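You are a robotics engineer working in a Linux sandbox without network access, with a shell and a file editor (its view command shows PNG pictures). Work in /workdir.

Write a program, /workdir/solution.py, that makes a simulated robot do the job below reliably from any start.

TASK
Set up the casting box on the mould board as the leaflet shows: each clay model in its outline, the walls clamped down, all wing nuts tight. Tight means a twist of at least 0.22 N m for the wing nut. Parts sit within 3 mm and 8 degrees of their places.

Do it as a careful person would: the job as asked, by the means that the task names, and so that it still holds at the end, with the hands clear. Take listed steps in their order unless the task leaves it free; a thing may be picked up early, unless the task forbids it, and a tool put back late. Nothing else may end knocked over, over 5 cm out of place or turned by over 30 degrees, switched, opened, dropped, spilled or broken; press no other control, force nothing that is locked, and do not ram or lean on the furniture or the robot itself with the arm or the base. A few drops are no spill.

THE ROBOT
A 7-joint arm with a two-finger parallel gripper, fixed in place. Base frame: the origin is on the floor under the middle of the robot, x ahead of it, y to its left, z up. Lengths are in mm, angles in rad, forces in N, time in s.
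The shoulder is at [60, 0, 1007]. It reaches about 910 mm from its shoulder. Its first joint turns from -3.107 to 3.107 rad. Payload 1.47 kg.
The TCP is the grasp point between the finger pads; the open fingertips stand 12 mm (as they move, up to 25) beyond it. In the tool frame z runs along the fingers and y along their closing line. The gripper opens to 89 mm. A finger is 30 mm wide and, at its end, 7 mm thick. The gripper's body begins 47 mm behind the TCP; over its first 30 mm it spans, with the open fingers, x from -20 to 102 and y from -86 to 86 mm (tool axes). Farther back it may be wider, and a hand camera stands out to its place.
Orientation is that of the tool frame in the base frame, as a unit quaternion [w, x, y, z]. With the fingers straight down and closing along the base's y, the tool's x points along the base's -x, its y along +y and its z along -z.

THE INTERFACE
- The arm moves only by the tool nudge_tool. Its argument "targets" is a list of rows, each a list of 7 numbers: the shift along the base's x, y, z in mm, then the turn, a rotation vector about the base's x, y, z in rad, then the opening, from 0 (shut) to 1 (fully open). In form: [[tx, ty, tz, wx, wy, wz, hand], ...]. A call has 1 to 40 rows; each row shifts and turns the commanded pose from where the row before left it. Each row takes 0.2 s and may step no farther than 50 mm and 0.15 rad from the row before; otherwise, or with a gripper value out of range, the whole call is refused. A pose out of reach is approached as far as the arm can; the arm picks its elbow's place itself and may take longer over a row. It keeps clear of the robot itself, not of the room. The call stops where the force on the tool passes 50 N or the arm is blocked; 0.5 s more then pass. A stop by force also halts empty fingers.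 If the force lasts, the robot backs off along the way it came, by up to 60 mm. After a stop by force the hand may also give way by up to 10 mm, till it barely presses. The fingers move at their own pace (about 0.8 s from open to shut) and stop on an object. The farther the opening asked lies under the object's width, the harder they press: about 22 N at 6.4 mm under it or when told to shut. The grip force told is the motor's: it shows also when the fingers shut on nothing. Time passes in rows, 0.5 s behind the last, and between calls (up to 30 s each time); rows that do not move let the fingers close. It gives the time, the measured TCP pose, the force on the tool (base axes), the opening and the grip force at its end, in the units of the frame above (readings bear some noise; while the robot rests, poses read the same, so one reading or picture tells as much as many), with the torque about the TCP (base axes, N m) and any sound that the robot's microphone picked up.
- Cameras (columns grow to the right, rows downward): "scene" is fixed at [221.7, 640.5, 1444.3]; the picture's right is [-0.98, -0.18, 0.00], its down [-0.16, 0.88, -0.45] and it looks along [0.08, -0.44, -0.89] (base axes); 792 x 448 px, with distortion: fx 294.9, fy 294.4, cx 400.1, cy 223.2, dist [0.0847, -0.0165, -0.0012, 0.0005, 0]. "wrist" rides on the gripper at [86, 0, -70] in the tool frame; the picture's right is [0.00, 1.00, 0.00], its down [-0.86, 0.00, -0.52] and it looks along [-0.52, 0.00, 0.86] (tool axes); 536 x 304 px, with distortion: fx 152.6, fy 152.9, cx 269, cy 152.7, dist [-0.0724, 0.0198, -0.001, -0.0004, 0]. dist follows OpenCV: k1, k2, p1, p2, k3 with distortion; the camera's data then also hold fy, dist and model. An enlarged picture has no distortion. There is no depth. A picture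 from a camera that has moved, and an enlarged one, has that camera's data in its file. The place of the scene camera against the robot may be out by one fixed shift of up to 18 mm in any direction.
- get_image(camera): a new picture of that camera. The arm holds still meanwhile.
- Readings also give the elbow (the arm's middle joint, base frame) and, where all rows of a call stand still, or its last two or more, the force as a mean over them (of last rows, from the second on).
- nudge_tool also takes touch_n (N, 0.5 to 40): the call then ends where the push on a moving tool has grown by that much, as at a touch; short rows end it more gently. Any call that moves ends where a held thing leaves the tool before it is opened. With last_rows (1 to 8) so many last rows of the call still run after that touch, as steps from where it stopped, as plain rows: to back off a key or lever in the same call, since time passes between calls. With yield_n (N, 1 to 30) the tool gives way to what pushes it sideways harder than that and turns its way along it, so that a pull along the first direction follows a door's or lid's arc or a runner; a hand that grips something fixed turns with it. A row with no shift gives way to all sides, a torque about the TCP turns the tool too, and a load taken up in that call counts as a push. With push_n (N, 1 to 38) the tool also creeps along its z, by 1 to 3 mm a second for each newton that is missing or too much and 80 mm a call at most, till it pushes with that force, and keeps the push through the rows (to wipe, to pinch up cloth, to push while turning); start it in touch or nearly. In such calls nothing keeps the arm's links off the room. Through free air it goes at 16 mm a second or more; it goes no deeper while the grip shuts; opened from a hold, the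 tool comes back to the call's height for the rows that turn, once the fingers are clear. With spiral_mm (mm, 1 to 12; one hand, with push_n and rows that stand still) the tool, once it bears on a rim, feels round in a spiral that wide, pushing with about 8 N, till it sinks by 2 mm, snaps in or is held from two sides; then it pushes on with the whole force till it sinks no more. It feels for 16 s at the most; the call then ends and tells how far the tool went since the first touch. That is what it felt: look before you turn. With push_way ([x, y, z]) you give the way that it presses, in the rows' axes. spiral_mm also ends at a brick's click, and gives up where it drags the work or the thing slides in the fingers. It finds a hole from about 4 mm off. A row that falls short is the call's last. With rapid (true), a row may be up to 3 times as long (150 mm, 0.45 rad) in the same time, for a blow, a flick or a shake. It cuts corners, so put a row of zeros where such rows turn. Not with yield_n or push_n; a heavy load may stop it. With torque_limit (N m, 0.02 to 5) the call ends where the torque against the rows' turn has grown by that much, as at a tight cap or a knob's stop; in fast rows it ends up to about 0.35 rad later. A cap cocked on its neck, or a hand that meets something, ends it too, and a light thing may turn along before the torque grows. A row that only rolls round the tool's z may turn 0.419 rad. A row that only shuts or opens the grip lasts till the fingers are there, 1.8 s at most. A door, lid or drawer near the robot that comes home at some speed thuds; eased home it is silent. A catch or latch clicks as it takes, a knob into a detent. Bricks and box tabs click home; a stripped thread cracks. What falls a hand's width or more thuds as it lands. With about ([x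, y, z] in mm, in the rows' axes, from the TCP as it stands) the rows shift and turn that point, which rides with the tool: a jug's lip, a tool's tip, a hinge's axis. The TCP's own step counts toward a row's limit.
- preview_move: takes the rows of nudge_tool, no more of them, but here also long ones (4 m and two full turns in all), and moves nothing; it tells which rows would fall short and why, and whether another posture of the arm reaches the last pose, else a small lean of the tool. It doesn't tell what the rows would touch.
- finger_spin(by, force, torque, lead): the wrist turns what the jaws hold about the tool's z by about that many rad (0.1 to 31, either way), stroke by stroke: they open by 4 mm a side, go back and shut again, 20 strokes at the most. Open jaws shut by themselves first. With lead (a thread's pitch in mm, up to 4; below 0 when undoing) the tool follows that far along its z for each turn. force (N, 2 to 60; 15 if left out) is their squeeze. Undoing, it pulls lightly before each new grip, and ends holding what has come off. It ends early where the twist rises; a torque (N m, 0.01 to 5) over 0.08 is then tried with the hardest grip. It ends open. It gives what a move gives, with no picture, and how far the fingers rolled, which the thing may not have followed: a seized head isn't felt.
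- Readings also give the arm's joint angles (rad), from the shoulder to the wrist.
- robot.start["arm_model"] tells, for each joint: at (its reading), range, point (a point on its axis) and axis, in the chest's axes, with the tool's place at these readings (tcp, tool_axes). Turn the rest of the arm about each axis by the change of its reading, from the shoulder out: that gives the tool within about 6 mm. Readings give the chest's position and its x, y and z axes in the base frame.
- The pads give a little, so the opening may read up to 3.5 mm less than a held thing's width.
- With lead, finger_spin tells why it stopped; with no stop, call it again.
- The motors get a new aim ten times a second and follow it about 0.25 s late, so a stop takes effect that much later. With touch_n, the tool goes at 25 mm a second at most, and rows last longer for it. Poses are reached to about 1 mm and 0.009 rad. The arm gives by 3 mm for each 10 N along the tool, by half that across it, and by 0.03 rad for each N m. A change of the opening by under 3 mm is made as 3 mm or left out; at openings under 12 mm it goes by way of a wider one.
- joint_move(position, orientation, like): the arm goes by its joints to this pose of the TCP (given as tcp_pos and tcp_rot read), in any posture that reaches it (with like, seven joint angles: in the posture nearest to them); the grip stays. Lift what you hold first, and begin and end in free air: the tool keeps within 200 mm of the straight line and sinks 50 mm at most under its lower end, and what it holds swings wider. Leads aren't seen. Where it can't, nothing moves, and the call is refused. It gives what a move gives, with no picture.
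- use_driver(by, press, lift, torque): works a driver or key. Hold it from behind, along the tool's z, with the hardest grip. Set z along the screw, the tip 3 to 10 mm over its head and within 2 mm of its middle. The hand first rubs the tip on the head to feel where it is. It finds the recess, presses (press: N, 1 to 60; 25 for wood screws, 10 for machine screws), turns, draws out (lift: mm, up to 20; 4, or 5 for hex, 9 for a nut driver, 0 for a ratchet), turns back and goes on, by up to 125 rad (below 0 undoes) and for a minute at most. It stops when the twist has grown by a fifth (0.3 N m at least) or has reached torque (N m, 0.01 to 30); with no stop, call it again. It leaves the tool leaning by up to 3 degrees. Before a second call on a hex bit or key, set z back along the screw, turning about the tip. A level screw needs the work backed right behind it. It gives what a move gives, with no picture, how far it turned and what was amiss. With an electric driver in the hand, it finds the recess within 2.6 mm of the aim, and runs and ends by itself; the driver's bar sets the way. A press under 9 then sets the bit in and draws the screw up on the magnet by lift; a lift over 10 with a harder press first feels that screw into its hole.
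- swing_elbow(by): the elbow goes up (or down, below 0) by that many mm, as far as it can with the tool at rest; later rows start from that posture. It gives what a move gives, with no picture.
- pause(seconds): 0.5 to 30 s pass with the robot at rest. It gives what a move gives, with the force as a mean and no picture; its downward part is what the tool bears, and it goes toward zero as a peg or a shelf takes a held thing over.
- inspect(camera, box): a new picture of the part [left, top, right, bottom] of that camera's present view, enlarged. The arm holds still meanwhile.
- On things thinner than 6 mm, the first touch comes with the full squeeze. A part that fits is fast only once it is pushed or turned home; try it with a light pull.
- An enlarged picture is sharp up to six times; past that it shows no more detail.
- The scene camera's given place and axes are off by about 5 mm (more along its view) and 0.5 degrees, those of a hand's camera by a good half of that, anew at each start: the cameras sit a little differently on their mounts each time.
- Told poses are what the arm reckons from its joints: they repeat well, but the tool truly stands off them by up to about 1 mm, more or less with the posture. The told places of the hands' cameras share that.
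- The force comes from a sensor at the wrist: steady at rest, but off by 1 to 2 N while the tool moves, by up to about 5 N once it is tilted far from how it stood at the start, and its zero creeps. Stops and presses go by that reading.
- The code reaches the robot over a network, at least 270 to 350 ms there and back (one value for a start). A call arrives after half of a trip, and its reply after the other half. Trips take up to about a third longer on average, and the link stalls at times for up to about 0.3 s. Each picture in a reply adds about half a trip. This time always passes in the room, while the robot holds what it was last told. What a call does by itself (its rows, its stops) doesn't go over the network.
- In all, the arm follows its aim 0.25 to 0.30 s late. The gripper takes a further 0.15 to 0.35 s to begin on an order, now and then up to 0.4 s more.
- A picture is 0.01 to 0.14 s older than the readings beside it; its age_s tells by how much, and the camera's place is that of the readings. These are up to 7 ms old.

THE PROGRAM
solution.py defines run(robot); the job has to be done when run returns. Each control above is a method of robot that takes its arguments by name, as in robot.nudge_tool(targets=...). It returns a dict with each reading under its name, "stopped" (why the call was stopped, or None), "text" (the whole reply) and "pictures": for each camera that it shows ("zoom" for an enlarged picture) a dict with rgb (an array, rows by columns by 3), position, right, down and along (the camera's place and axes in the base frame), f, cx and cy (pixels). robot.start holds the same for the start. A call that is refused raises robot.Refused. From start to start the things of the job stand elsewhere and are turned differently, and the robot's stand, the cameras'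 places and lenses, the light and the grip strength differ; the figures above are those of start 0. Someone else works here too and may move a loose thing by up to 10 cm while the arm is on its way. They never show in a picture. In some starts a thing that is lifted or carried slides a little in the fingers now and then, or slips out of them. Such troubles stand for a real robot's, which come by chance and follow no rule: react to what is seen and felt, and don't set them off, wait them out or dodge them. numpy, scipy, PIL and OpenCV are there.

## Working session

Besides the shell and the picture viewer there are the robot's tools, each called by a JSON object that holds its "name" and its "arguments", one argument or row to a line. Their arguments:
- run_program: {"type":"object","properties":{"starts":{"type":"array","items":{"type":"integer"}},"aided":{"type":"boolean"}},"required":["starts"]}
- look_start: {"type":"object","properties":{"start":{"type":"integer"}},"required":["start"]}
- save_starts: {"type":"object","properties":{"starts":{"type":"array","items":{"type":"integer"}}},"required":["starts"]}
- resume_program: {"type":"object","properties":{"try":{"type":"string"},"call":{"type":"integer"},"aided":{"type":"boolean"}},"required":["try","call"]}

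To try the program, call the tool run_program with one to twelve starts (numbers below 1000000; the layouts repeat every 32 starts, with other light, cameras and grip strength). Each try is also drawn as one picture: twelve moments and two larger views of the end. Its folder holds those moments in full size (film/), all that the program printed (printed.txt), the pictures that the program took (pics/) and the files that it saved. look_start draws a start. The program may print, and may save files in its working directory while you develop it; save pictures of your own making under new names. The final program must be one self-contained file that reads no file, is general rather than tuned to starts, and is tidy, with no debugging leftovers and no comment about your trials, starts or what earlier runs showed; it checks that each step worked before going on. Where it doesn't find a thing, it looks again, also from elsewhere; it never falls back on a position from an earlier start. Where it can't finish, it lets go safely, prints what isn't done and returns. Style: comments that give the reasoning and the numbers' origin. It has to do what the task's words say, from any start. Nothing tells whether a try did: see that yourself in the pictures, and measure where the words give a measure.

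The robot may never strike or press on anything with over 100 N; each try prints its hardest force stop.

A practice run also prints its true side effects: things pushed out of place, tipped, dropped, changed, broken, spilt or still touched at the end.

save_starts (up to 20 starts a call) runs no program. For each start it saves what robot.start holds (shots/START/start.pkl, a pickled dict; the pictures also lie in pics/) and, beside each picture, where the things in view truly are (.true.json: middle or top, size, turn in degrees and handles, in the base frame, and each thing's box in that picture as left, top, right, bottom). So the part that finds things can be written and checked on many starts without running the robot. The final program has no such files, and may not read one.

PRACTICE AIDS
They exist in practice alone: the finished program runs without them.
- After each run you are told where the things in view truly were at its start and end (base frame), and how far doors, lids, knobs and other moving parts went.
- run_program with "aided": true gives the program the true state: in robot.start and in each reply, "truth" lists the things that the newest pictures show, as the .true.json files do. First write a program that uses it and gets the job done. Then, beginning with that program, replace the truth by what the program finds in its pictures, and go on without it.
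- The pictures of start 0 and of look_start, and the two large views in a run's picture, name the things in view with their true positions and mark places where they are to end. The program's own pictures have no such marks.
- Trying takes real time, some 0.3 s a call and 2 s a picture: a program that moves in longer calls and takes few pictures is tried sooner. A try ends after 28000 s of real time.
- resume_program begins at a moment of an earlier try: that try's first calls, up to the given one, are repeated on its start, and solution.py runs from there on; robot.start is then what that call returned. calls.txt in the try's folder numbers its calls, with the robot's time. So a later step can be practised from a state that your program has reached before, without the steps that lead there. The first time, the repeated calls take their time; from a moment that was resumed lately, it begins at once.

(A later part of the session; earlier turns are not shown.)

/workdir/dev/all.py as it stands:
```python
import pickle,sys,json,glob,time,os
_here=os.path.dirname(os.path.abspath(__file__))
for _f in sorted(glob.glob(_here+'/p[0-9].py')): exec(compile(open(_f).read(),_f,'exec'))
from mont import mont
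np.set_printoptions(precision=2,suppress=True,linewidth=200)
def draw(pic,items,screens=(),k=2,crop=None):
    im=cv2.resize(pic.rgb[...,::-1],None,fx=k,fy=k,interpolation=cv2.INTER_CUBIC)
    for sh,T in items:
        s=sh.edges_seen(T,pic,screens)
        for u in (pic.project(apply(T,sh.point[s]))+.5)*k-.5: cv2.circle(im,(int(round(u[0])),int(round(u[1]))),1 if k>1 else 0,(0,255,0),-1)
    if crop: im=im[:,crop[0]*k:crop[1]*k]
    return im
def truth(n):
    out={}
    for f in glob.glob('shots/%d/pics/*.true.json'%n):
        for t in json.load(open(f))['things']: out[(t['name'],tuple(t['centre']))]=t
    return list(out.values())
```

View /tmp/m.png

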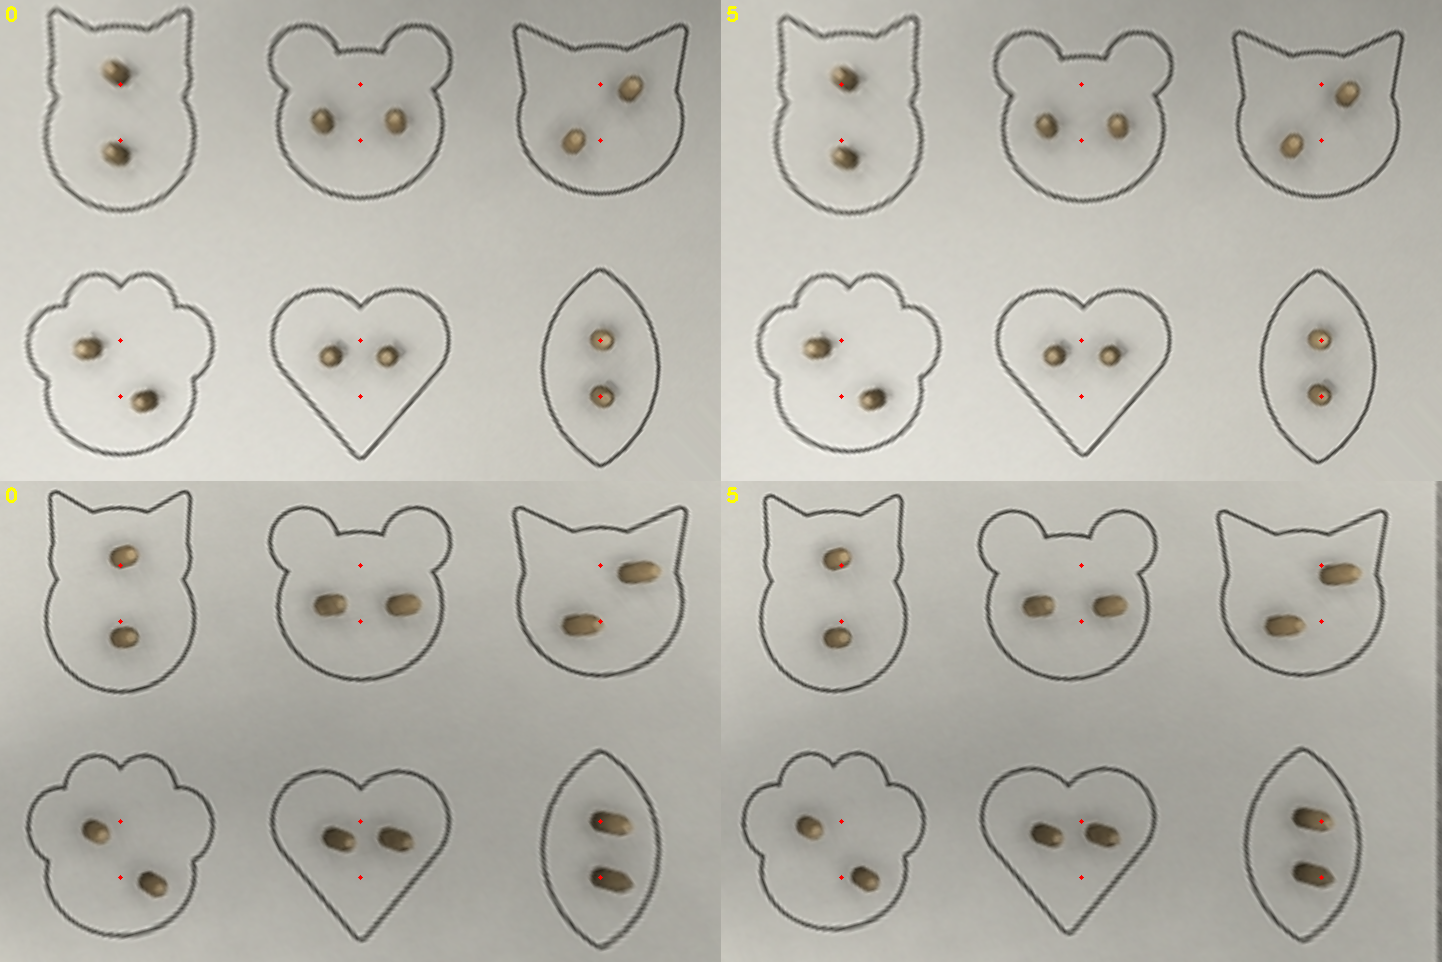

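```bash
cd /workdir && ls && ls dev && wc -l dev/p?.py && cat mk.sh && cat dev/dbg.py && cat dev/tr.py
```

```text
dev
mk.sh
mont.py
pics
runs
shots
solution.py
start0
t1.py
all.py
bak1
base.py
boards.pkl
cal0.pkl
cal0.py
chaos.py
chaos_part.py
dbg.py
e1.py
e2.py
e3.py
e4.py
e5.py
e6.py
e7.py
fake.py
lg.sh
mkres.py
mont.py
p1.py
p2.py
p3.py
p4.py
p5.py
p6.py
p7.py
p8.py
p9.py
s.sh
solution_026_dbg.py
sub.py
sv.py
t10.py
t11.py
t12.py
t13.py
t14.py
t15.py
t16.py
t17.py
t18.py
t19.py
t2.py
t20.py
t3.py
t4.py
t5.py
t6.py
t7.py
t8.py
t9.py
t_a.py
t_dip.py
t_dip2.py
t_h.py
t_hull.py
t_m.py
t_n.py
t_r.py
t_seat.py
t_spot.py
t_stud.py
t_w.py
tr.py
util.py
v1
x0.py
x1.py
x2.py
  358 dev/p1.py
  118 dev/p2.py
  182 dev/p3.py
  205 dev/p4.py
  184 dev/p5.py
  158 dev/p6.py
  156 dev/p7.py
  312 dev/p8.py
  220 dev/p9.py
 1893 total
cd /workdir; cat dev/p[0-9].py ${1:+dev/$1.py} > solution.py; python3 -c "import solution"


# ---- development trace ----
import pickle,time as _time,traceback
np.set_printoptions(precision=1,suppress=True,linewidth=220)
_S=dict(calls=0,t=0,shots=[],job=None,states={},depth=0)
class _Spy:
    def __init__(s,r): s.r=r;s.start=r.start;s.Refused=r.Refused
    def __getattr__(s,n):
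        def f(**k):
            d=getattr(s.r,n)(**k);_S['calls']+=1;_S['t']=d.get('t',_S['t']);st=d.get('stopped')
            extra=[l for l in d['text'].split('\n') if any(w in l for w in('sound','heard','spiral','felt','short','reach','thud','crack','click'))]
            if n!='inspect' and (extra or (st and 'as much as was asked' not in st and 'by the amount asked' not in st) or 'push_n' in k): _log('  !',n,{a:b for a,b in k.items() if a!='targets'} if n=='nudge_tool' else '',(st or '')[:160],[e[:200] for e in extra if e[:30]!=(st or '')[:30]],'gap',d.get('finger_gap'),'F',d.get('force'))
            return d
        return f
def _log(*a):
    with open('log.txt','a') as f: print('%4d %4.0f'%(_S['calls'],_S['t']),*a,file=f)
def _d(A,B,axes=np.eye(3)): return difference(A,B,axes)*[1,1,1,57.3,57.3,57.3]
def _state(j): return dict(c=j.correction,B=j.bench.board,things=[(t.kind,t.T.copy(),t.placed) for t in j.bench.things],rack=[T for _,T in j.bench.rack],ground=j.bench.ground,mount=j.mount,ceiling=j.ceiling,aim=j.arm.aim,hand=j.arm.hand,pictures={k:{a:b for a,b in v.items() if a!='rgb'} for k,v in j.pictures.items()})
def _wrap(name,after):
    f=getattr(Job,name)
    def g(s,*a,**k):
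        pre=(s.hold,a[0].T.copy() if a and hasattr(a[0],'kind') else None);r=f(s,*a,**k);after(s,r,pre,*a,**k);return r
    setattr(Job,name,g)
_wrap('calibrate',lambda s,r,p,*a:_log('cal',s.correction[:3,3],np.degrees(rotvec(s.correction)).round(2).tolist(),s.bench.board[:3,3],'%.2f'%np.degrees(yaw_of(s.bench.board))))
_wrap('survey',lambda s,r,p,*a,**k:(_log('survey missing',s.missing()),_S['states'].setdefault('survey',_state(s))))
_wrap('locate',lambda s,r,p,t:_log('locate',t.kind,r,t.centre,'moved %.1f'%np.linalg.norm(t.T[:3,3]-p[1][:3,3]),'merit',_S.get('merit'),'r %.0f'%s.arm.radius(t.centre)))
_wrap('pick',lambda s,r,p,t,g:_log('pick',t.kind,'w %.1f gap %.1f play %.1f'%(g.width,s.arm.gap,(g.gap-g.width)/2),'polar',s.arm.polar(g.T)[3:].round(2).tolist(),'J3 %.2f'%s.arm.joints[2]))
_wrap('measure_hold',lambda s,r,p:_log(' hold',_d(s.hold,p[0]),'sup %.2f'%r.support))
_wrap('lower',lambda s,r,p,T,st,to:_log('  lower %.1f'%r,bool(s.arm.stopped),'err',_d(s.arm.T,s.arm.aim)[[0,1,5]].round(2).tolist()) if s.held else (_log('  lower(pick) %.1f'%r) if s.arm.stopped else None))
_wrap('seat',lambda s,r,p,g:_log(' seated',_d(s.arm.T@s.hold,g,g[:3,:3]),'F',s.arm.force))
_wrap('sits',lambda s,r,p,t,*a:_log(' sits',t.kind,r,_S.get('fit')))
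_wrap('shove',lambda s,r,p,t:_log(' shove',t.kind,r,t.centre))
_wrap('take_anew',lambda s,r,p,*a:_log(' anew gap',s.arm.gap))
_wrap('set_aside',lambda s,r,p:_log(' aside',s.arm.T[:3,3]))
_wrap('stand_up',lambda s,r,p,n,g:_log(' stood',n.centre,s.arm.joints))
_wrap('screw_on',lambda s,r,p,pl:(_log('== screwed'),_S['states'].update({_S['calls']:_state(s)})))
_wrap('turn_nut',lambda s,r,p,n,a,pace,**k:_S.setdefault('tw',[]).append(('%.2f'%s.arm.torque[2] if abs(a)<1 else '|' if r else '~')) if k.get('torque_limit')!=SNUG else _log('  turn %.2f'%a,r,'z %.2f'%(n.T[2,3]-s.bench.board[2,3]-66),'tcp %.1f'%(s.arm.T[2,3]-s.bench.board[2,3]),'gap',s.arm.gap,'F',s.arm.force,'M %.2f'%s.arm.torque[2]))
_wrap('reach_nut',lambda s,r,p,n:_log('reach nut z %.2f'%(n.T[2,3]-s.bench.board[2,3]-66),_d(n.T,p[1]),'M %.2f'%s.arm.torque[2]))
_wrap('tighten',lambda s,r,p,pl,*a:(_log('== tight',a,'z %.2f'%(s.bench.part_at('nut',pl).T[2,3]-s.bench.board[2,3]-66),'twists',' '.join(_S.pop('tw',[]))),_S['states'].update({_S['calls']:_state(s)})))
def _inst(s,r,p,k,pl):
    if _S['calls'] not in _S['states']:
        _S['states'][_S['calls']]=_state(s)
        if r: _log('== installed',k)
_wrap('install',_inst)
def _look(s,pic,p,pts): _S['shots'].append(dict(call=_S['calls'],rgb=pic.rgb,f=pic.f,centre=pic.centre,told=pic.told,T=s.arm.T,gap=s.arm.gap,hold=s.hold if s.held else None,kind=s.held and s.held.kind))
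_wrap('look',_look)
_find=Search.find
def _f(s,*a,**k):
    r=_find(s,*a,**k);_S['merit']=[round(float(m),2) for m,_ in sorted(r,key=lambda x:-x[0])[:2]];return r
Search.find=_f
_refine=refine
def refine(sh,T,*a,**k):
    r=_refine(sh,T,*a,**k);_S['fit']='%s sup %.2f'%(_d(r.T,T),r.support);return r
_F=Failed.__init__
def _fi(s,*a): _F(s,*a);_log('  FAILED',*a)
Failed.__init__=_fi
_run=run
def run(robot):
    try: _run(_Spy(robot))
    finally:
        _log('end, cpu %.0f'%_time.process_time());pickle.dump(dict(shots=_S['shots'],states=_S['states']),open('trace.pkl','wb'))
from all import *
def load(run): return pickle.load(open(f'runs/{run}/trace.pkl','rb'))
def pic_of(s,c):
    d=dict(rgb=s['rgb'],f=s['f'][0],fy=s['f'][1],cx=s['centre'][0]+.5,cy=s['centre'][1]+.5,right=s['told'][:3,0],down=s['told'][:3,1],along=s['told'][:3,2],position=s['told'][:3,3])
    return Picture(d,c,[(finger_shape(round(s['gap']+2)),s['T'])])
def bench_of(st):
    b=Bench(st['B'],np.array([60.,0,1007]))
    for k,T,pl in st['things']:
        t=Thing(k,T);t.placed=pl;b.add(t)
    b.rack=[(RACK,T) for T in st['rack']]
    b.ground=st['ground']
    return b
def sheet(ims,cols,path='/tmp/m.png'):
    h,w=ims[0].shape[:2];ims=[cv2.resize(i,(w,h)) for i in ims]
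    while len(ims)%cols: ims.append(np.zeros_like(ims[0]))
    cv2.imwrite(path,np.vstack([np.hstack(ims[i:i+cols]) for i in range(0,len(ims),cols)]))
def label(im,t): cv2.putText(im,str(t),(5,20),0,0.6,(0,255,255),2);return im
```

```bash
cd /workdir && cat dev/p1.py dev/p2.py
```

```text
import contextlib
import functools
import itertools

import cv2
import numpy as np
from scipy import fft, ndimage, optimize
from scipy.spatial.transform import Rotation

# ---------------------------------------------------------------------------
# Poses are 4 x 4 matrices; lengths are in mm, angles in rad.
# ---------------------------------------------------------------------------
UP = np.array([0.0, 0.0, 1.0])


def pose(p=(0, 0, 0), turn=(0, 0, 0)):
    """The pose at p, turned by the rotation vector turn."""
    T = np.eye(4)
    T[:3, :3] = Rotation.from_rotvec(turn).as_matrix()
    T[:3, 3] = p
    return T


def flat(x, y, z, yaw=0.0):
    return pose((x, y, z), (0, 0, yaw))


def inv(T):
    return np.linalg.inv(T)


def apply(T, points):
    return np.asarray(points, float) @ T[:3, :3].T + T[:3, 3]


def rotvec(T):
    return Rotation.from_matrix(T[:3, :3]).as_rotvec()


def yaw_of(T):
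    return np.arctan2(T[1, 0], T[0, 0])


def lean_of(T):
    """The angle between a pose's z axis and the vertical."""
    return np.arccos(np.clip(T[2, 2], -1, 1))


def wrap(angle, period=2 * np.pi):
    return (angle + period / 2) % period - period / 2


def unit(v):
    v = np.asarray(v, float)
    return v / np.maximum(np.linalg.norm(v, axis=-1, keepdims=True), 1e-9)


def shifted(T, shift):
    """T moved by a shift in the outer frame."""
    return pose(shift) @ T


def box(points, T, margin):
    """The corners of a box round points that are given in the frame T."""
    return apply(T, list(itertools.product(*zip(points.min(0) - margin, points.max(0) + margin))))


def stepped(T, step, axes):
    """T shifted by step[:3] and turned about its origin by step[3:], both given in axes."""
    out = T.copy()
    out[:3, :3] = Rotation.from_rotvec(axes @ step[3:]).as_matrix() @ T[:3, :3]
    out[:3, 3] += axes @ step[:3]
    return out


def difference(T, start, axes):
    """The step that leads from start to T (the inverse of stepped)."""
    return np.r_[axes.T @ (T[:3, 3] - start[:3, 3]), axes.T @ rotvec(T @ inv(start))]


# ---------------------------------------------------------------------------
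# Shapes: unions of convex prisms, with the edges that a camera can see.
# ---------------------------------------------------------------------------
def oval(x, y, a, b=None, sides=40):
    t = np.linspace(0, 2 * np.pi, sides, endpoint=False)
    return np.c_[x + a * np.cos(t), y + (b or a) * np.sin(t)]


def rect(x0, x1, y0, y1):
    return np.array([[x0, y0], [x1, y0], [x1, y1], [x0, y1]], float)


def mirrored(*polygons):
    """The polygons and their mirror images across x = 0."""
    return [np.array(p, float) * (s, 1) for p in polygons for s in (1, -1)]


# Stands a prism that is drawn in x and y up, so that its drawing lies in x and z.
STANDING = pose(turn=(np.pi / 2, 0, 0))


class Shape:
    lines = False

    def __init__(self, prisms, holes=(), step=1.5, bevel=0.0):
        """prisms: (convex polygon, from z, to z[, frame]); holes: rims as (x, y, z, radius, facing).

        The edges are sampled every step mm. bevel is how far rounding sets an edge back.
        """
        self.hulls, self.corners, samples = [], [], []
        for polygon, z0, z1, *frame in prisms:
            samples.append(self._add_prism(np.array(polygon, float), z0, z1, *frame or [np.eye(4)], step))
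        samples = np.vstack(samples)
        point, _, face_a, face_b = np.split(samples[:, :12], 4, axis=1)
        # An edge that lies inside the union or flush in a neighbour's face doesn't show.
        buried = self.holds(point + 0.2 * face_a - 0.1 * face_b) | self.holds(point + 0.2 * face_b - 0.1 * face_a)
        samples[:, :3] -= bevel * unit(face_a + face_b) * samples[:, 12:]
        samples = [samples[~buried]]
        for x, y, z, radius, facing in holes:
            t = np.linspace(0, 2 * np.pi, 28, endpoint=False)
            out = np.c_[np.cos(t), np.sin(t), 0 * t]
            face = np.tile(facing * UP, (len(t), 1))
            samples.append(np.c_[(x, y, z) + radius * out, np.cross(UP, out), face, face, 1 + 0 * t])
        samples = np.vstack(samples)
        self.point, self.tangent, self.face_a, self.face_b = np.split(samples[:, :12], 4, axis=1)
        self.sharp = samples[:, 12] > 0
        self.bevel = bevel
        self.vertices = np.vstack(self.corners)
        self.middle = (self.vertices.min(0) + self.vertices.max(0)) / 2
        self.radius = np.linalg.norm(self.vertices - self.middle, axis=1).max()

    def _add_prism(self, a, z0, z1, frame, step):
        if cv2.contourArea(a.astype(np.float32), True) < 0:
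            a = a[::-1]
        low, high = (np.c_[a, np.full(len(a), z)] for z in (z0, z1))
        side = unit(np.cross(np.roll(low, -1, 0) - low, UP))
        edges = []
        for i in range(len(a)):
            j = (i + 1) % len(a)
            # Sides that meet at under 25 degrees stand for one curved face.
            edges += [(low[i], low[j], side[i], -UP, 1), (high[i], high[j], side[i], UP, 1),
                      (low[j], high[j], side[i], side[j], side[i] @ side[j] < 0.9)]
        samples = []
        for p, q, face_a, face_b, sharp in edges:
            n = max(1, round(np.linalg.norm(q - p) / step))
            points = apply(frame, p + (np.arange(n)[:, None] + 0.5) / n * (q - p))
            ways = np.array([unit(q - p), face_a, face_b]) @ frame[:3, :3].T
            samples.append(np.c_[points, np.tile(np.r_[ways.ravel(), sharp], (n, 1))])
        normals = np.vstack([side, UP, -UP]) @ frame[:3, :3].T
        self.hulls.append((normals, (normals * apply(frame, np.vstack([low, high[0], low[0]]))).sum(1)))
        self.corners.append(apply(frame, np.vstack([low, high])))
        return np.vstack(samples)

    def holds(self, points):
        return np.any([(points @ normals.T < offsets).all(1) for normals, offsets in self.hulls], axis=0)

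    def hides(self, points, eye, margin):
        """Which points the shape, grown by margin, hides from the eye (all in its own frame)."""
        ray, hidden = eye - points, np.zeros(len(points), bool)
        if (np.linalg.norm(np.cross(unit(ray), self.middle - eye), axis=1) > self.radius + 2).all():
            return hidden
        for normals, offsets in self.hulls:
            rate = ray @ normals.T + 1e-9
            cut = (offsets + margin - points @ normals.T) / rate
            enter = np.where(rate < 0, cut, 0).max(1).clip(0)
            hidden |= np.where(rate > 0, cut, 1).min(1).clip(None, 1) > enter
        return hidden

    def edges_from(self, eye):
        """Indices of the edge samples that show from a point in the shape's own frame."""
        ray = eye - self.point
        front_a, front_b = (ray * self.face_a).sum(1) > 0, (ray * self.face_b).sum(1) > 0
        seen = np.flatnonzero(np.where(self.sharp, front_a | front_b, front_a != front_b))
        return seen[~self.hides(self.point[seen], eye, -0.15 - self.bevel)]

    def edges_seen(self, T, picture, screens=()):
        """Indices of the edge samples that show in a picture with the shape at T.

        screens: other things, as (shape, pose), that may stand in the way.
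        """
        shown = picture.shows(apply(T, self.point), 4)
        if not shown.any():
            return np.flatnonzero(shown)
        seen = self.edges_from(apply(inv(T), picture.eye))
        seen = seen[shown[seen]]
        for shape, place in picture.screens + list(screens):
            to_screen = inv(place)
            seen = seen[~shape.hides(apply(to_screen @ T, self.point[seen]), apply(to_screen, picture.eye), 0.7)]
        return seen


# ---------------------------------------------------------------------------
# Pictures, and fitting shapes to the edges in them.
# ---------------------------------------------------------------------------
def told_camera(data):
    T = np.eye(4)
    u, _, v = np.linalg.svd(np.array([data["right"], data["down"], data["along"]]).T)
    T[:3, :3], T[:3, 3] = u @ v, data["position"]
    return T


class Picture:
    def __init__(self, data, correction=np.eye(4), screens=()):
        """correction: the camera's true pose in the frame of its told pose. screens: the fingers."""
        self.rgb, self.screens = data["rgb"], list(screens)
        self.f = np.array([data["f"], data.get("fy", data["f"])])
        self.centre = np.array([data["cx"], data["cy"]]) - 0.5    # told from the first pixel's corner
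        self.dist = data.get("dist")
        self.told = told_camera(data)
        self.correct(correction)
        # The square root evens out the contrast of edges in light and in shade.
        self.tone = cv2.GaussianBlur(np.sqrt(self.rgb.astype(np.float32) + 8), (0, 0), 0.9)
        self._tensors = {}

    def correct(self, correction):
        self.camera = self.told @ correction
        self.eye = self.camera[:3, 3]

    def local(self, points):
        return (points - self.eye) @ self.camera[:3, :3]

    def project(self, points):
        X = self.local(np.asarray(points, float))
        xy = X[..., :2] / np.maximum(X[..., 2:], 1e-3)
        if self.dist is not None:
            k1, k2, p1, p2, k3 = self.dist
            x, y = xy[..., 0].clip(-4, 4), xy[..., 1].clip(-4, 4)
            r2 = x * x + y * y
            k = 1 + r2 * (k1 + r2 * (k2 + r2 * k3))
            k = np.where(r2 < 5, k, 9)    # the lens polynomial means nothing far outside the view
            xy = np.stack([x * k + 2 * p1 * x * y + p2 * (r2 + 2 * x * x),
                           y * k + 2 * p2 * x * y + p1 * (r2 + 2 * y * y)], -1)
        return xy * self.f + self.centre

    def shows(self, points, border=0):
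        uv = self.project(points)
        size = np.array(self.rgb.shape[1::-1])
        return (self.local(points)[..., 2] > 5) & (uv >= border).all(-1) & (uv <= size - 1 - border).all(-1)

    def pixels_per_mm(self, points):
        return self.f[0] / self.local(points)[..., 2]

    def sample(self, image, pixels):
        uv = pixels.astype(np.float32)
        return cv2.remap(image, uv[..., 0], uv[..., 1], cv2.INTER_LINEAR, borderMode=cv2.BORDER_REPLICATE)

    def across(self, points, tangents):
        """The pixels of edge points and the edges' normals in the picture."""
        uv = self.project(points)
        return uv, unit(self.project(points + 0.2 * tangents) - uv)[:, ::-1] * (1, -1)

    def edge_score(self, pixels, normals, blur):
        """From 0 to 1: how well the picture, blurred by so many pixels, shows an edge with this normal."""
        blur = max(1, round(blur))
        if blur not in self._tensors:
            tone = cv2.GaussianBlur(self.tone, (0, 0), blur)
            gx, gy = (cv2.Sobel(tone, -1, i, 1 - i, scale=blur / 8) for i in (1, 0))
            self._tensors[blur] = np.dstack([(gx * gx).sum(2), (gx * gy).sum(2), (gy * gy).sum(2)])
        xx, xy, yy = np.moveaxis(self.sample(self._tensors[blur], pixels), -1, 0)
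        nx, ny = normals.T
        over = xx * nx * nx + 2 * xy * nx * ny + yy * ny * ny
        strength = (np.sqrt(over.clip(0)) - 1.5 * np.sqrt((xx + yy - over).clip(0))).clip(0)
        return strength / (strength + 0.3)

    def find_edges(self, points, tangents, reach, lines=False):
        """Looks reach mm to both sides of predicted edge points (or of thin dark lines).

        Returns the pixels found, the normals, and a weight from 0 to 1 for each.
        """
        uv, normals = self.across(points, tangents)
        span = np.maximum(reach * self.pixels_per_mm(points), 2.0)
        steps = np.arange(-np.ceil(span.max()) - 2, np.ceil(span.max()) + 2.1, 0.5)
        profile = self.sample(self.tone, uv[:, None] + steps[:, None] * normals[:, None])
        if lines:
            strength = ndimage.gaussian_filter1d(profile.mean(2), 2.0, axis=1, order=2).clip(0) * 16
        else:
            strength = np.linalg.norm(np.gradient(profile, axis=1), axis=2) * 2
        left, mid, right = strength[:, :-2], strength[:, 1:-1], strength[:, 2:]
        near = np.exp(-(steps[1:-1] / span[:, None]) ** 2) * (np.abs(steps[1:-1]) <= span[:, None])
        merit = (mid >= left) & (mid > right) & (mid > 0.08)
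        merit = merit * mid / (mid + 0.4) * near
        best = (np.arange(len(uv)), merit.argmax(1))
        left, mid, right = left[best], mid[best], right[best]
        offset = steps[1:-1][best[1]] + 0.25 * (right - left) / np.maximum(2 * mid - left - right, 1e-6)
        weight = np.where(merit[best] > 0, mid / (mid + 0.2), 0)
        return uv + np.where(weight > 0, offset, 0)[:, None] * normals, normals, weight


class Fit:
    """A fitted pose. support: the share of the edges in view that were found where it puts them."""

    def __init__(self, T, support, count):
        self.T, self.support, self.count = T, support, count


def refine(shape, T, pictures, spread, axes=np.eye(3), expected=None, screens=(),
           reaches=(2.5, 1.8, 1.2, 0.8, 0.6, 0.5)):
    """Gauss-Newton fit of a shape's edges, starting at T and searching ever less far.

    spread: how far the pose may be from expected (three shifts and three turns, in axes).
    """
    expected = T if expected is None else expected
    nudges = np.diag([0.1] * 3 + [0.002] * 3)
    support = count = 0
    for reach in reaches:
        matches = []
        for picture in pictures:
            seen = shape.edges_seen(T, picture, screens)
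            if len(seen):
                points = apply(T, shape.point[seen])
                found = picture.find_edges(points, shape.tangent[seen] @ T[:3, :3].T, reach, shape.lines)
                matches.append((picture, shape.point[seen], picture.pixels_per_mm(points), *found))
        if not matches:
            return Fit(T, 0, 0)

        def misses(T):
            return np.concatenate([((p.project(apply(T, points)) - uv) * normals).sum(1) / scale
                                   for p, points, scale, uv, normals, _ in matches])

        trust = np.concatenate([m[-1] for m in matches])
        for _ in range(2):
            miss = misses(T)
            J = np.array([(misses(stepped(T, n, axes)) - miss) / n.sum() for n in nudges]).T
            # Neighbouring samples share their errors, so each counts as good to 0.5 mm only.
            weight = trust / (1 + (miss / (0.4 * reach)) ** 2) / 0.5 ** 2
            prior = 1 / np.square(spread)
            step = -np.linalg.solve(J.T * weight @ J + np.diag(prior),
                                    J.T @ (weight * miss) + prior * difference(T, expected, axes))
            T = stepped(T, step, axes)
        # An edge counts as found within 0.45 mm, or within 0.7 pixels where those are coarser.
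        slack = np.maximum(0.45, 0.7 / np.concatenate([m[2] for m in matches]))
        support, count = np.mean((trust > 0.3) & (np.abs(misses(T)) < slack)), len(trust)
    return Fit(T, support, count)


def sweep(shape, poses, shifts, pictures, blur, screens=(), keep=3):
    """Tries each pose with each shift on pictures blurred by blur mm; gives the best poses, shifted."""
    results = []
    for T in poses:
        total, count = np.zeros(len(shifts)), 0
        for picture in pictures:
            seen = shape.edges_seen(T, picture, screens)
            seen = seen[::max(1, len(seen) // 120)]
            if len(seen):
                points = apply(T, shape.point[seen])
                _, normals = picture.across(points, shape.tangent[seen] @ T[:3, :3].T)
                scale = picture.pixels_per_mm(points).mean()
                total += picture.edge_score(picture.project(points + shifts[:, None]), normals, blur * scale).sum(1)
                count += len(seen)
        results.append((total.max() / (count + 10), shifted(T, shifts[total.argmax()])))
    return [T for _, T in sorted(results, key=lambda r: -r[0])[:keep]]


def grid(a, b, half_a, half_b, step):
    """Shifts along the directions a and b."""
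    i, j = np.meshgrid(*(step * np.arange(-int(h / step), int(h / step) + 1) for h in (half_a, half_b)))
    return i.reshape(-1, 1) * np.asarray(a, float) + j.reshape(-1, 1) * np.asarray(b, float)


# ---------------------------------------------------------------------------
# The kit. Its sizes were measured in close-ups from the hand camera.
# Board frame: origin in the middle of its top, x along the long grooves,
# y toward the row of animals.
# ---------------------------------------------------------------------------
BOARD_HALF, BOARD_THICK = (142.0, 137.0), 18.0
GROOVE_X, GROOVE_Y, GROOVE_HALF, GROOVE_DEPTH = 100.0, 72.0, 5.25, 6.0
STUD_Y, STUD_TOP = 118.0, 84.2
STUDS = [(sx * GROOVE_X, sy * STUD_Y) for sy in (1, -1) for sx in (-1, 1)]
MODEL_THICK, WALL_HEIGHT, BAR_THICK, WASHER_THICK = 12.0, 52.0, 12.0, 8.0
WALL_TOP = WALL_HEIGHT - GROOVE_DEPTH
NUT_HEIGHT, NUT_SPAN, NUT_HUB = 21.0, 42.0, 8.0
PITCH = 1.25    # the studs are M8
THREAD_START = 7.7    # a nut slides down its stud until it is this far above its washer


def leaf_outline():
    t = np.linspace(-1, 1, 25)[:-1]
    half = np.c_[12.8 * (1 - t * t) ** 0.75, 22.8 * t]
    return [np.vstack([half, -half])]


# Each model's place on the board and the convex pieces of its outline.
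MODELS = {
    "owl": ((-60, 32), [oval(0, -6, 17), oval(0, 9, 16, 11)] + mirrored([(15.6, 23.6), (15.4, 11), (5.2, 18)])),
    "bear": ((0, 32), [oval(0, -3, 19, 17)] + mirrored(oval(14, 13, 7, sides=24))),
    "pig": ((60, 32), [oval(0, -2, 19, 17)] + mirrored([(19.8, 19.6), (17.4, 4), (4.3, 13)])),
    "paw": ((-60, -32), [oval(0, -6.2, 17, 14), rect(-12, 12, 0, 13)]
            + mirrored(oval(14.8, 5.6, 6.7, 7.8, 24), oval(6, 14.7, 6.2, 6.9, 24))),
    "heart": ((0, -32), [np.array([(0, -20.9), (18, -0.1), (0, 7), (-18, -0.1)])] + mirrored(oval(9.5, 7, 11))),
    "leaf": ((60, -32), leaf_outline()),
}


def wall_shape(half_length, slot, slots_up):
    """A 9 mm board with two slots, 10.7 mm wide and half its height deep, chamfered at their mouths."""
    a, b, c, h = slot - 5.35, slot + 5.35, 2.0, WALL_HEIGHT
    pieces = [np.array([(-a, 0), (a, 0), (a, h - c), (a - c, h), (c - a, h), (-a, h - c)]),
              rect(-half_length, half_length, 0, 25.4)]
    pieces += mirrored([(b, 0), (half_length, 0), (half_length, h), (b + c, h), (b, h - c)])
    return Shape([(p if slots_up else (0, h) + p * (1, -1), -4.5, 4.5, STANDING) for p in pieces],
                 step=2.0, bevel=0.3)


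def bar_shape():
    t = np.linspace(0, np.pi / 2, 6)
    corner = np.c_[128.5 + 4.5 * np.cos(t), 7.5 + 4.5 * np.sin(t)]
    outline = np.vstack([corner, corner[::-1] * (-1, 1), -corner, corner[::-1] * (1, -1)])
    return Shape([(outline, 0, BAR_THICK)], [(s * STUD_Y, 0, BAR_THICK, 4.75, 1) for s in (1, -1)],
                 step=2.5, bevel=0.15)


def nut_shape():
    """The origin is in the middle of the hub's foot, the wings spread along x."""
    wing = [(7, 1), (12.1, 2), (NUT_SPAN / 2, 9.9), (NUT_SPAN / 2, NUT_HEIGHT), (12.9, NUT_HEIGHT), (7, 11)]
    return Shape([(oval(0, 0, NUT_HUB, sides=28), 0, 10.9)] + [(w, -2, 2, STANDING) for w in mirrored(wing)],
                 [(0, 0, 0, 4.25, -1), (0, 0, 10.9, 4.25, 1)], step=1.0, bevel=0.15)


def board_shape():
    def fields(half, groove):
        return [(-half, -groove - GROOVE_HALF), (GROOVE_HALF - groove, groove - GROOVE_HALF),
                (groove + GROOVE_HALF, half)]

    x, y = BOARD_HALF
    prisms = [(rect(-x, x, -y, y), -BOARD_THICK, -GROOVE_DEPTH)]
    prisms += [(rect(*a, *b), -BOARD_THICK, 0) for a in fields(x, GROOVE_X) for b in fields(y, GROOVE_Y)]
    return Shape(prisms, step=3.0, bevel=0.3)


SHAPES = {name: Shape([(p, 0, MODEL_THICK) for p in pieces]) for name, (_, pieces) in MODELS.items()}
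SHAPES.update({
    "long wall": wall_shape(124.0, GROOVE_X, True),
    "short wall": wall_shape(96.0, GROOVE_Y, False),
    "bar": bar_shape(),
    "washer": Shape([(oval(0, 0, 11), 0, WASHER_THICK)], [(0, 0, WASHER_THICK, 4.6, 1)], bevel=0.3),
    "nut": nut_shape(),
    # The leaflet is an A3 sheet on a card stand, leaning back by 25 degrees.
    "leaflet": Shape([([(-97, 0), (97, 0), (29, 269)], -210, 210, flat(0, 0, 0, np.pi / 2) @ STANDING)], step=5.0),
    "tub": Shape([(oval(0, 0, 62), 0, 102), (oval(0, 0, 66.5), 102, 113)], step=4.0),
})
BOARD = board_shape()
RACK = Shape([(rect(-57, 57, -88, 88), 0, 17)], step=50)
# A stud ends in a 1 mm chamfer.
STUD = Shape([(oval(0, 0, 3.95, sides=20), 0, STUD_TOP - 1)], [(0, 0, STUD_TOP, 3.0, 1)], step=2.0)


class Outlines:
    """The lines printed on the board, which run 1.5 mm outside the models. They are fitted like a shape."""
    lines = True

    def __init__(self):
        points, tangents = [], []
        for name, (place, _) in MODELS.items():
            shape = SHAPES[name]
            foot = np.flatnonzero(shape.face_b[:, 2] < -0.5)
            line = shape.point[foot] + 1.5 * shape.face_a[foot]
            clear = np.linalg.norm(line[:, None] - shape.point[foot], axis=2).min(1) > 1.45
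            points.append(line[clear] + (*place, 0))
            tangents.append(shape.tangent[foot][clear])
        self.point, self.tangent = np.vstack(points), np.vstack(tangents)

    def edges_seen(self, T, picture, screens=()):
        return np.flatnonzero(picture.shows(apply(T, self.point), 4))


OUTLINES = Outlines()

# The places of the parts in the board frame, in the leaflet's order.
KIT = {name: [flat(*place, 0)] for name, (place, _) in MODELS.items()}
KIT.update({
    "long wall": [flat(0, side * GROOVE_Y, -GROOVE_DEPTH) for side in (1, -1)],
    "short wall": [flat(side * GROOVE_X, 0, -GROOVE_DEPTH, np.pi / 2) for side in (1, -1)],
    "bar": [flat(side * GROOVE_X, 0, WALL_TOP, np.pi / 2) for side in (1, -1)],
    "washer": [flat(x, y, WALL_TOP + BAR_THICK) for x, y in STUDS],
    "nut": [flat(x, y, WALL_TOP + BAR_THICK + WASHER_THICK) for x, y in STUDS],
})
```

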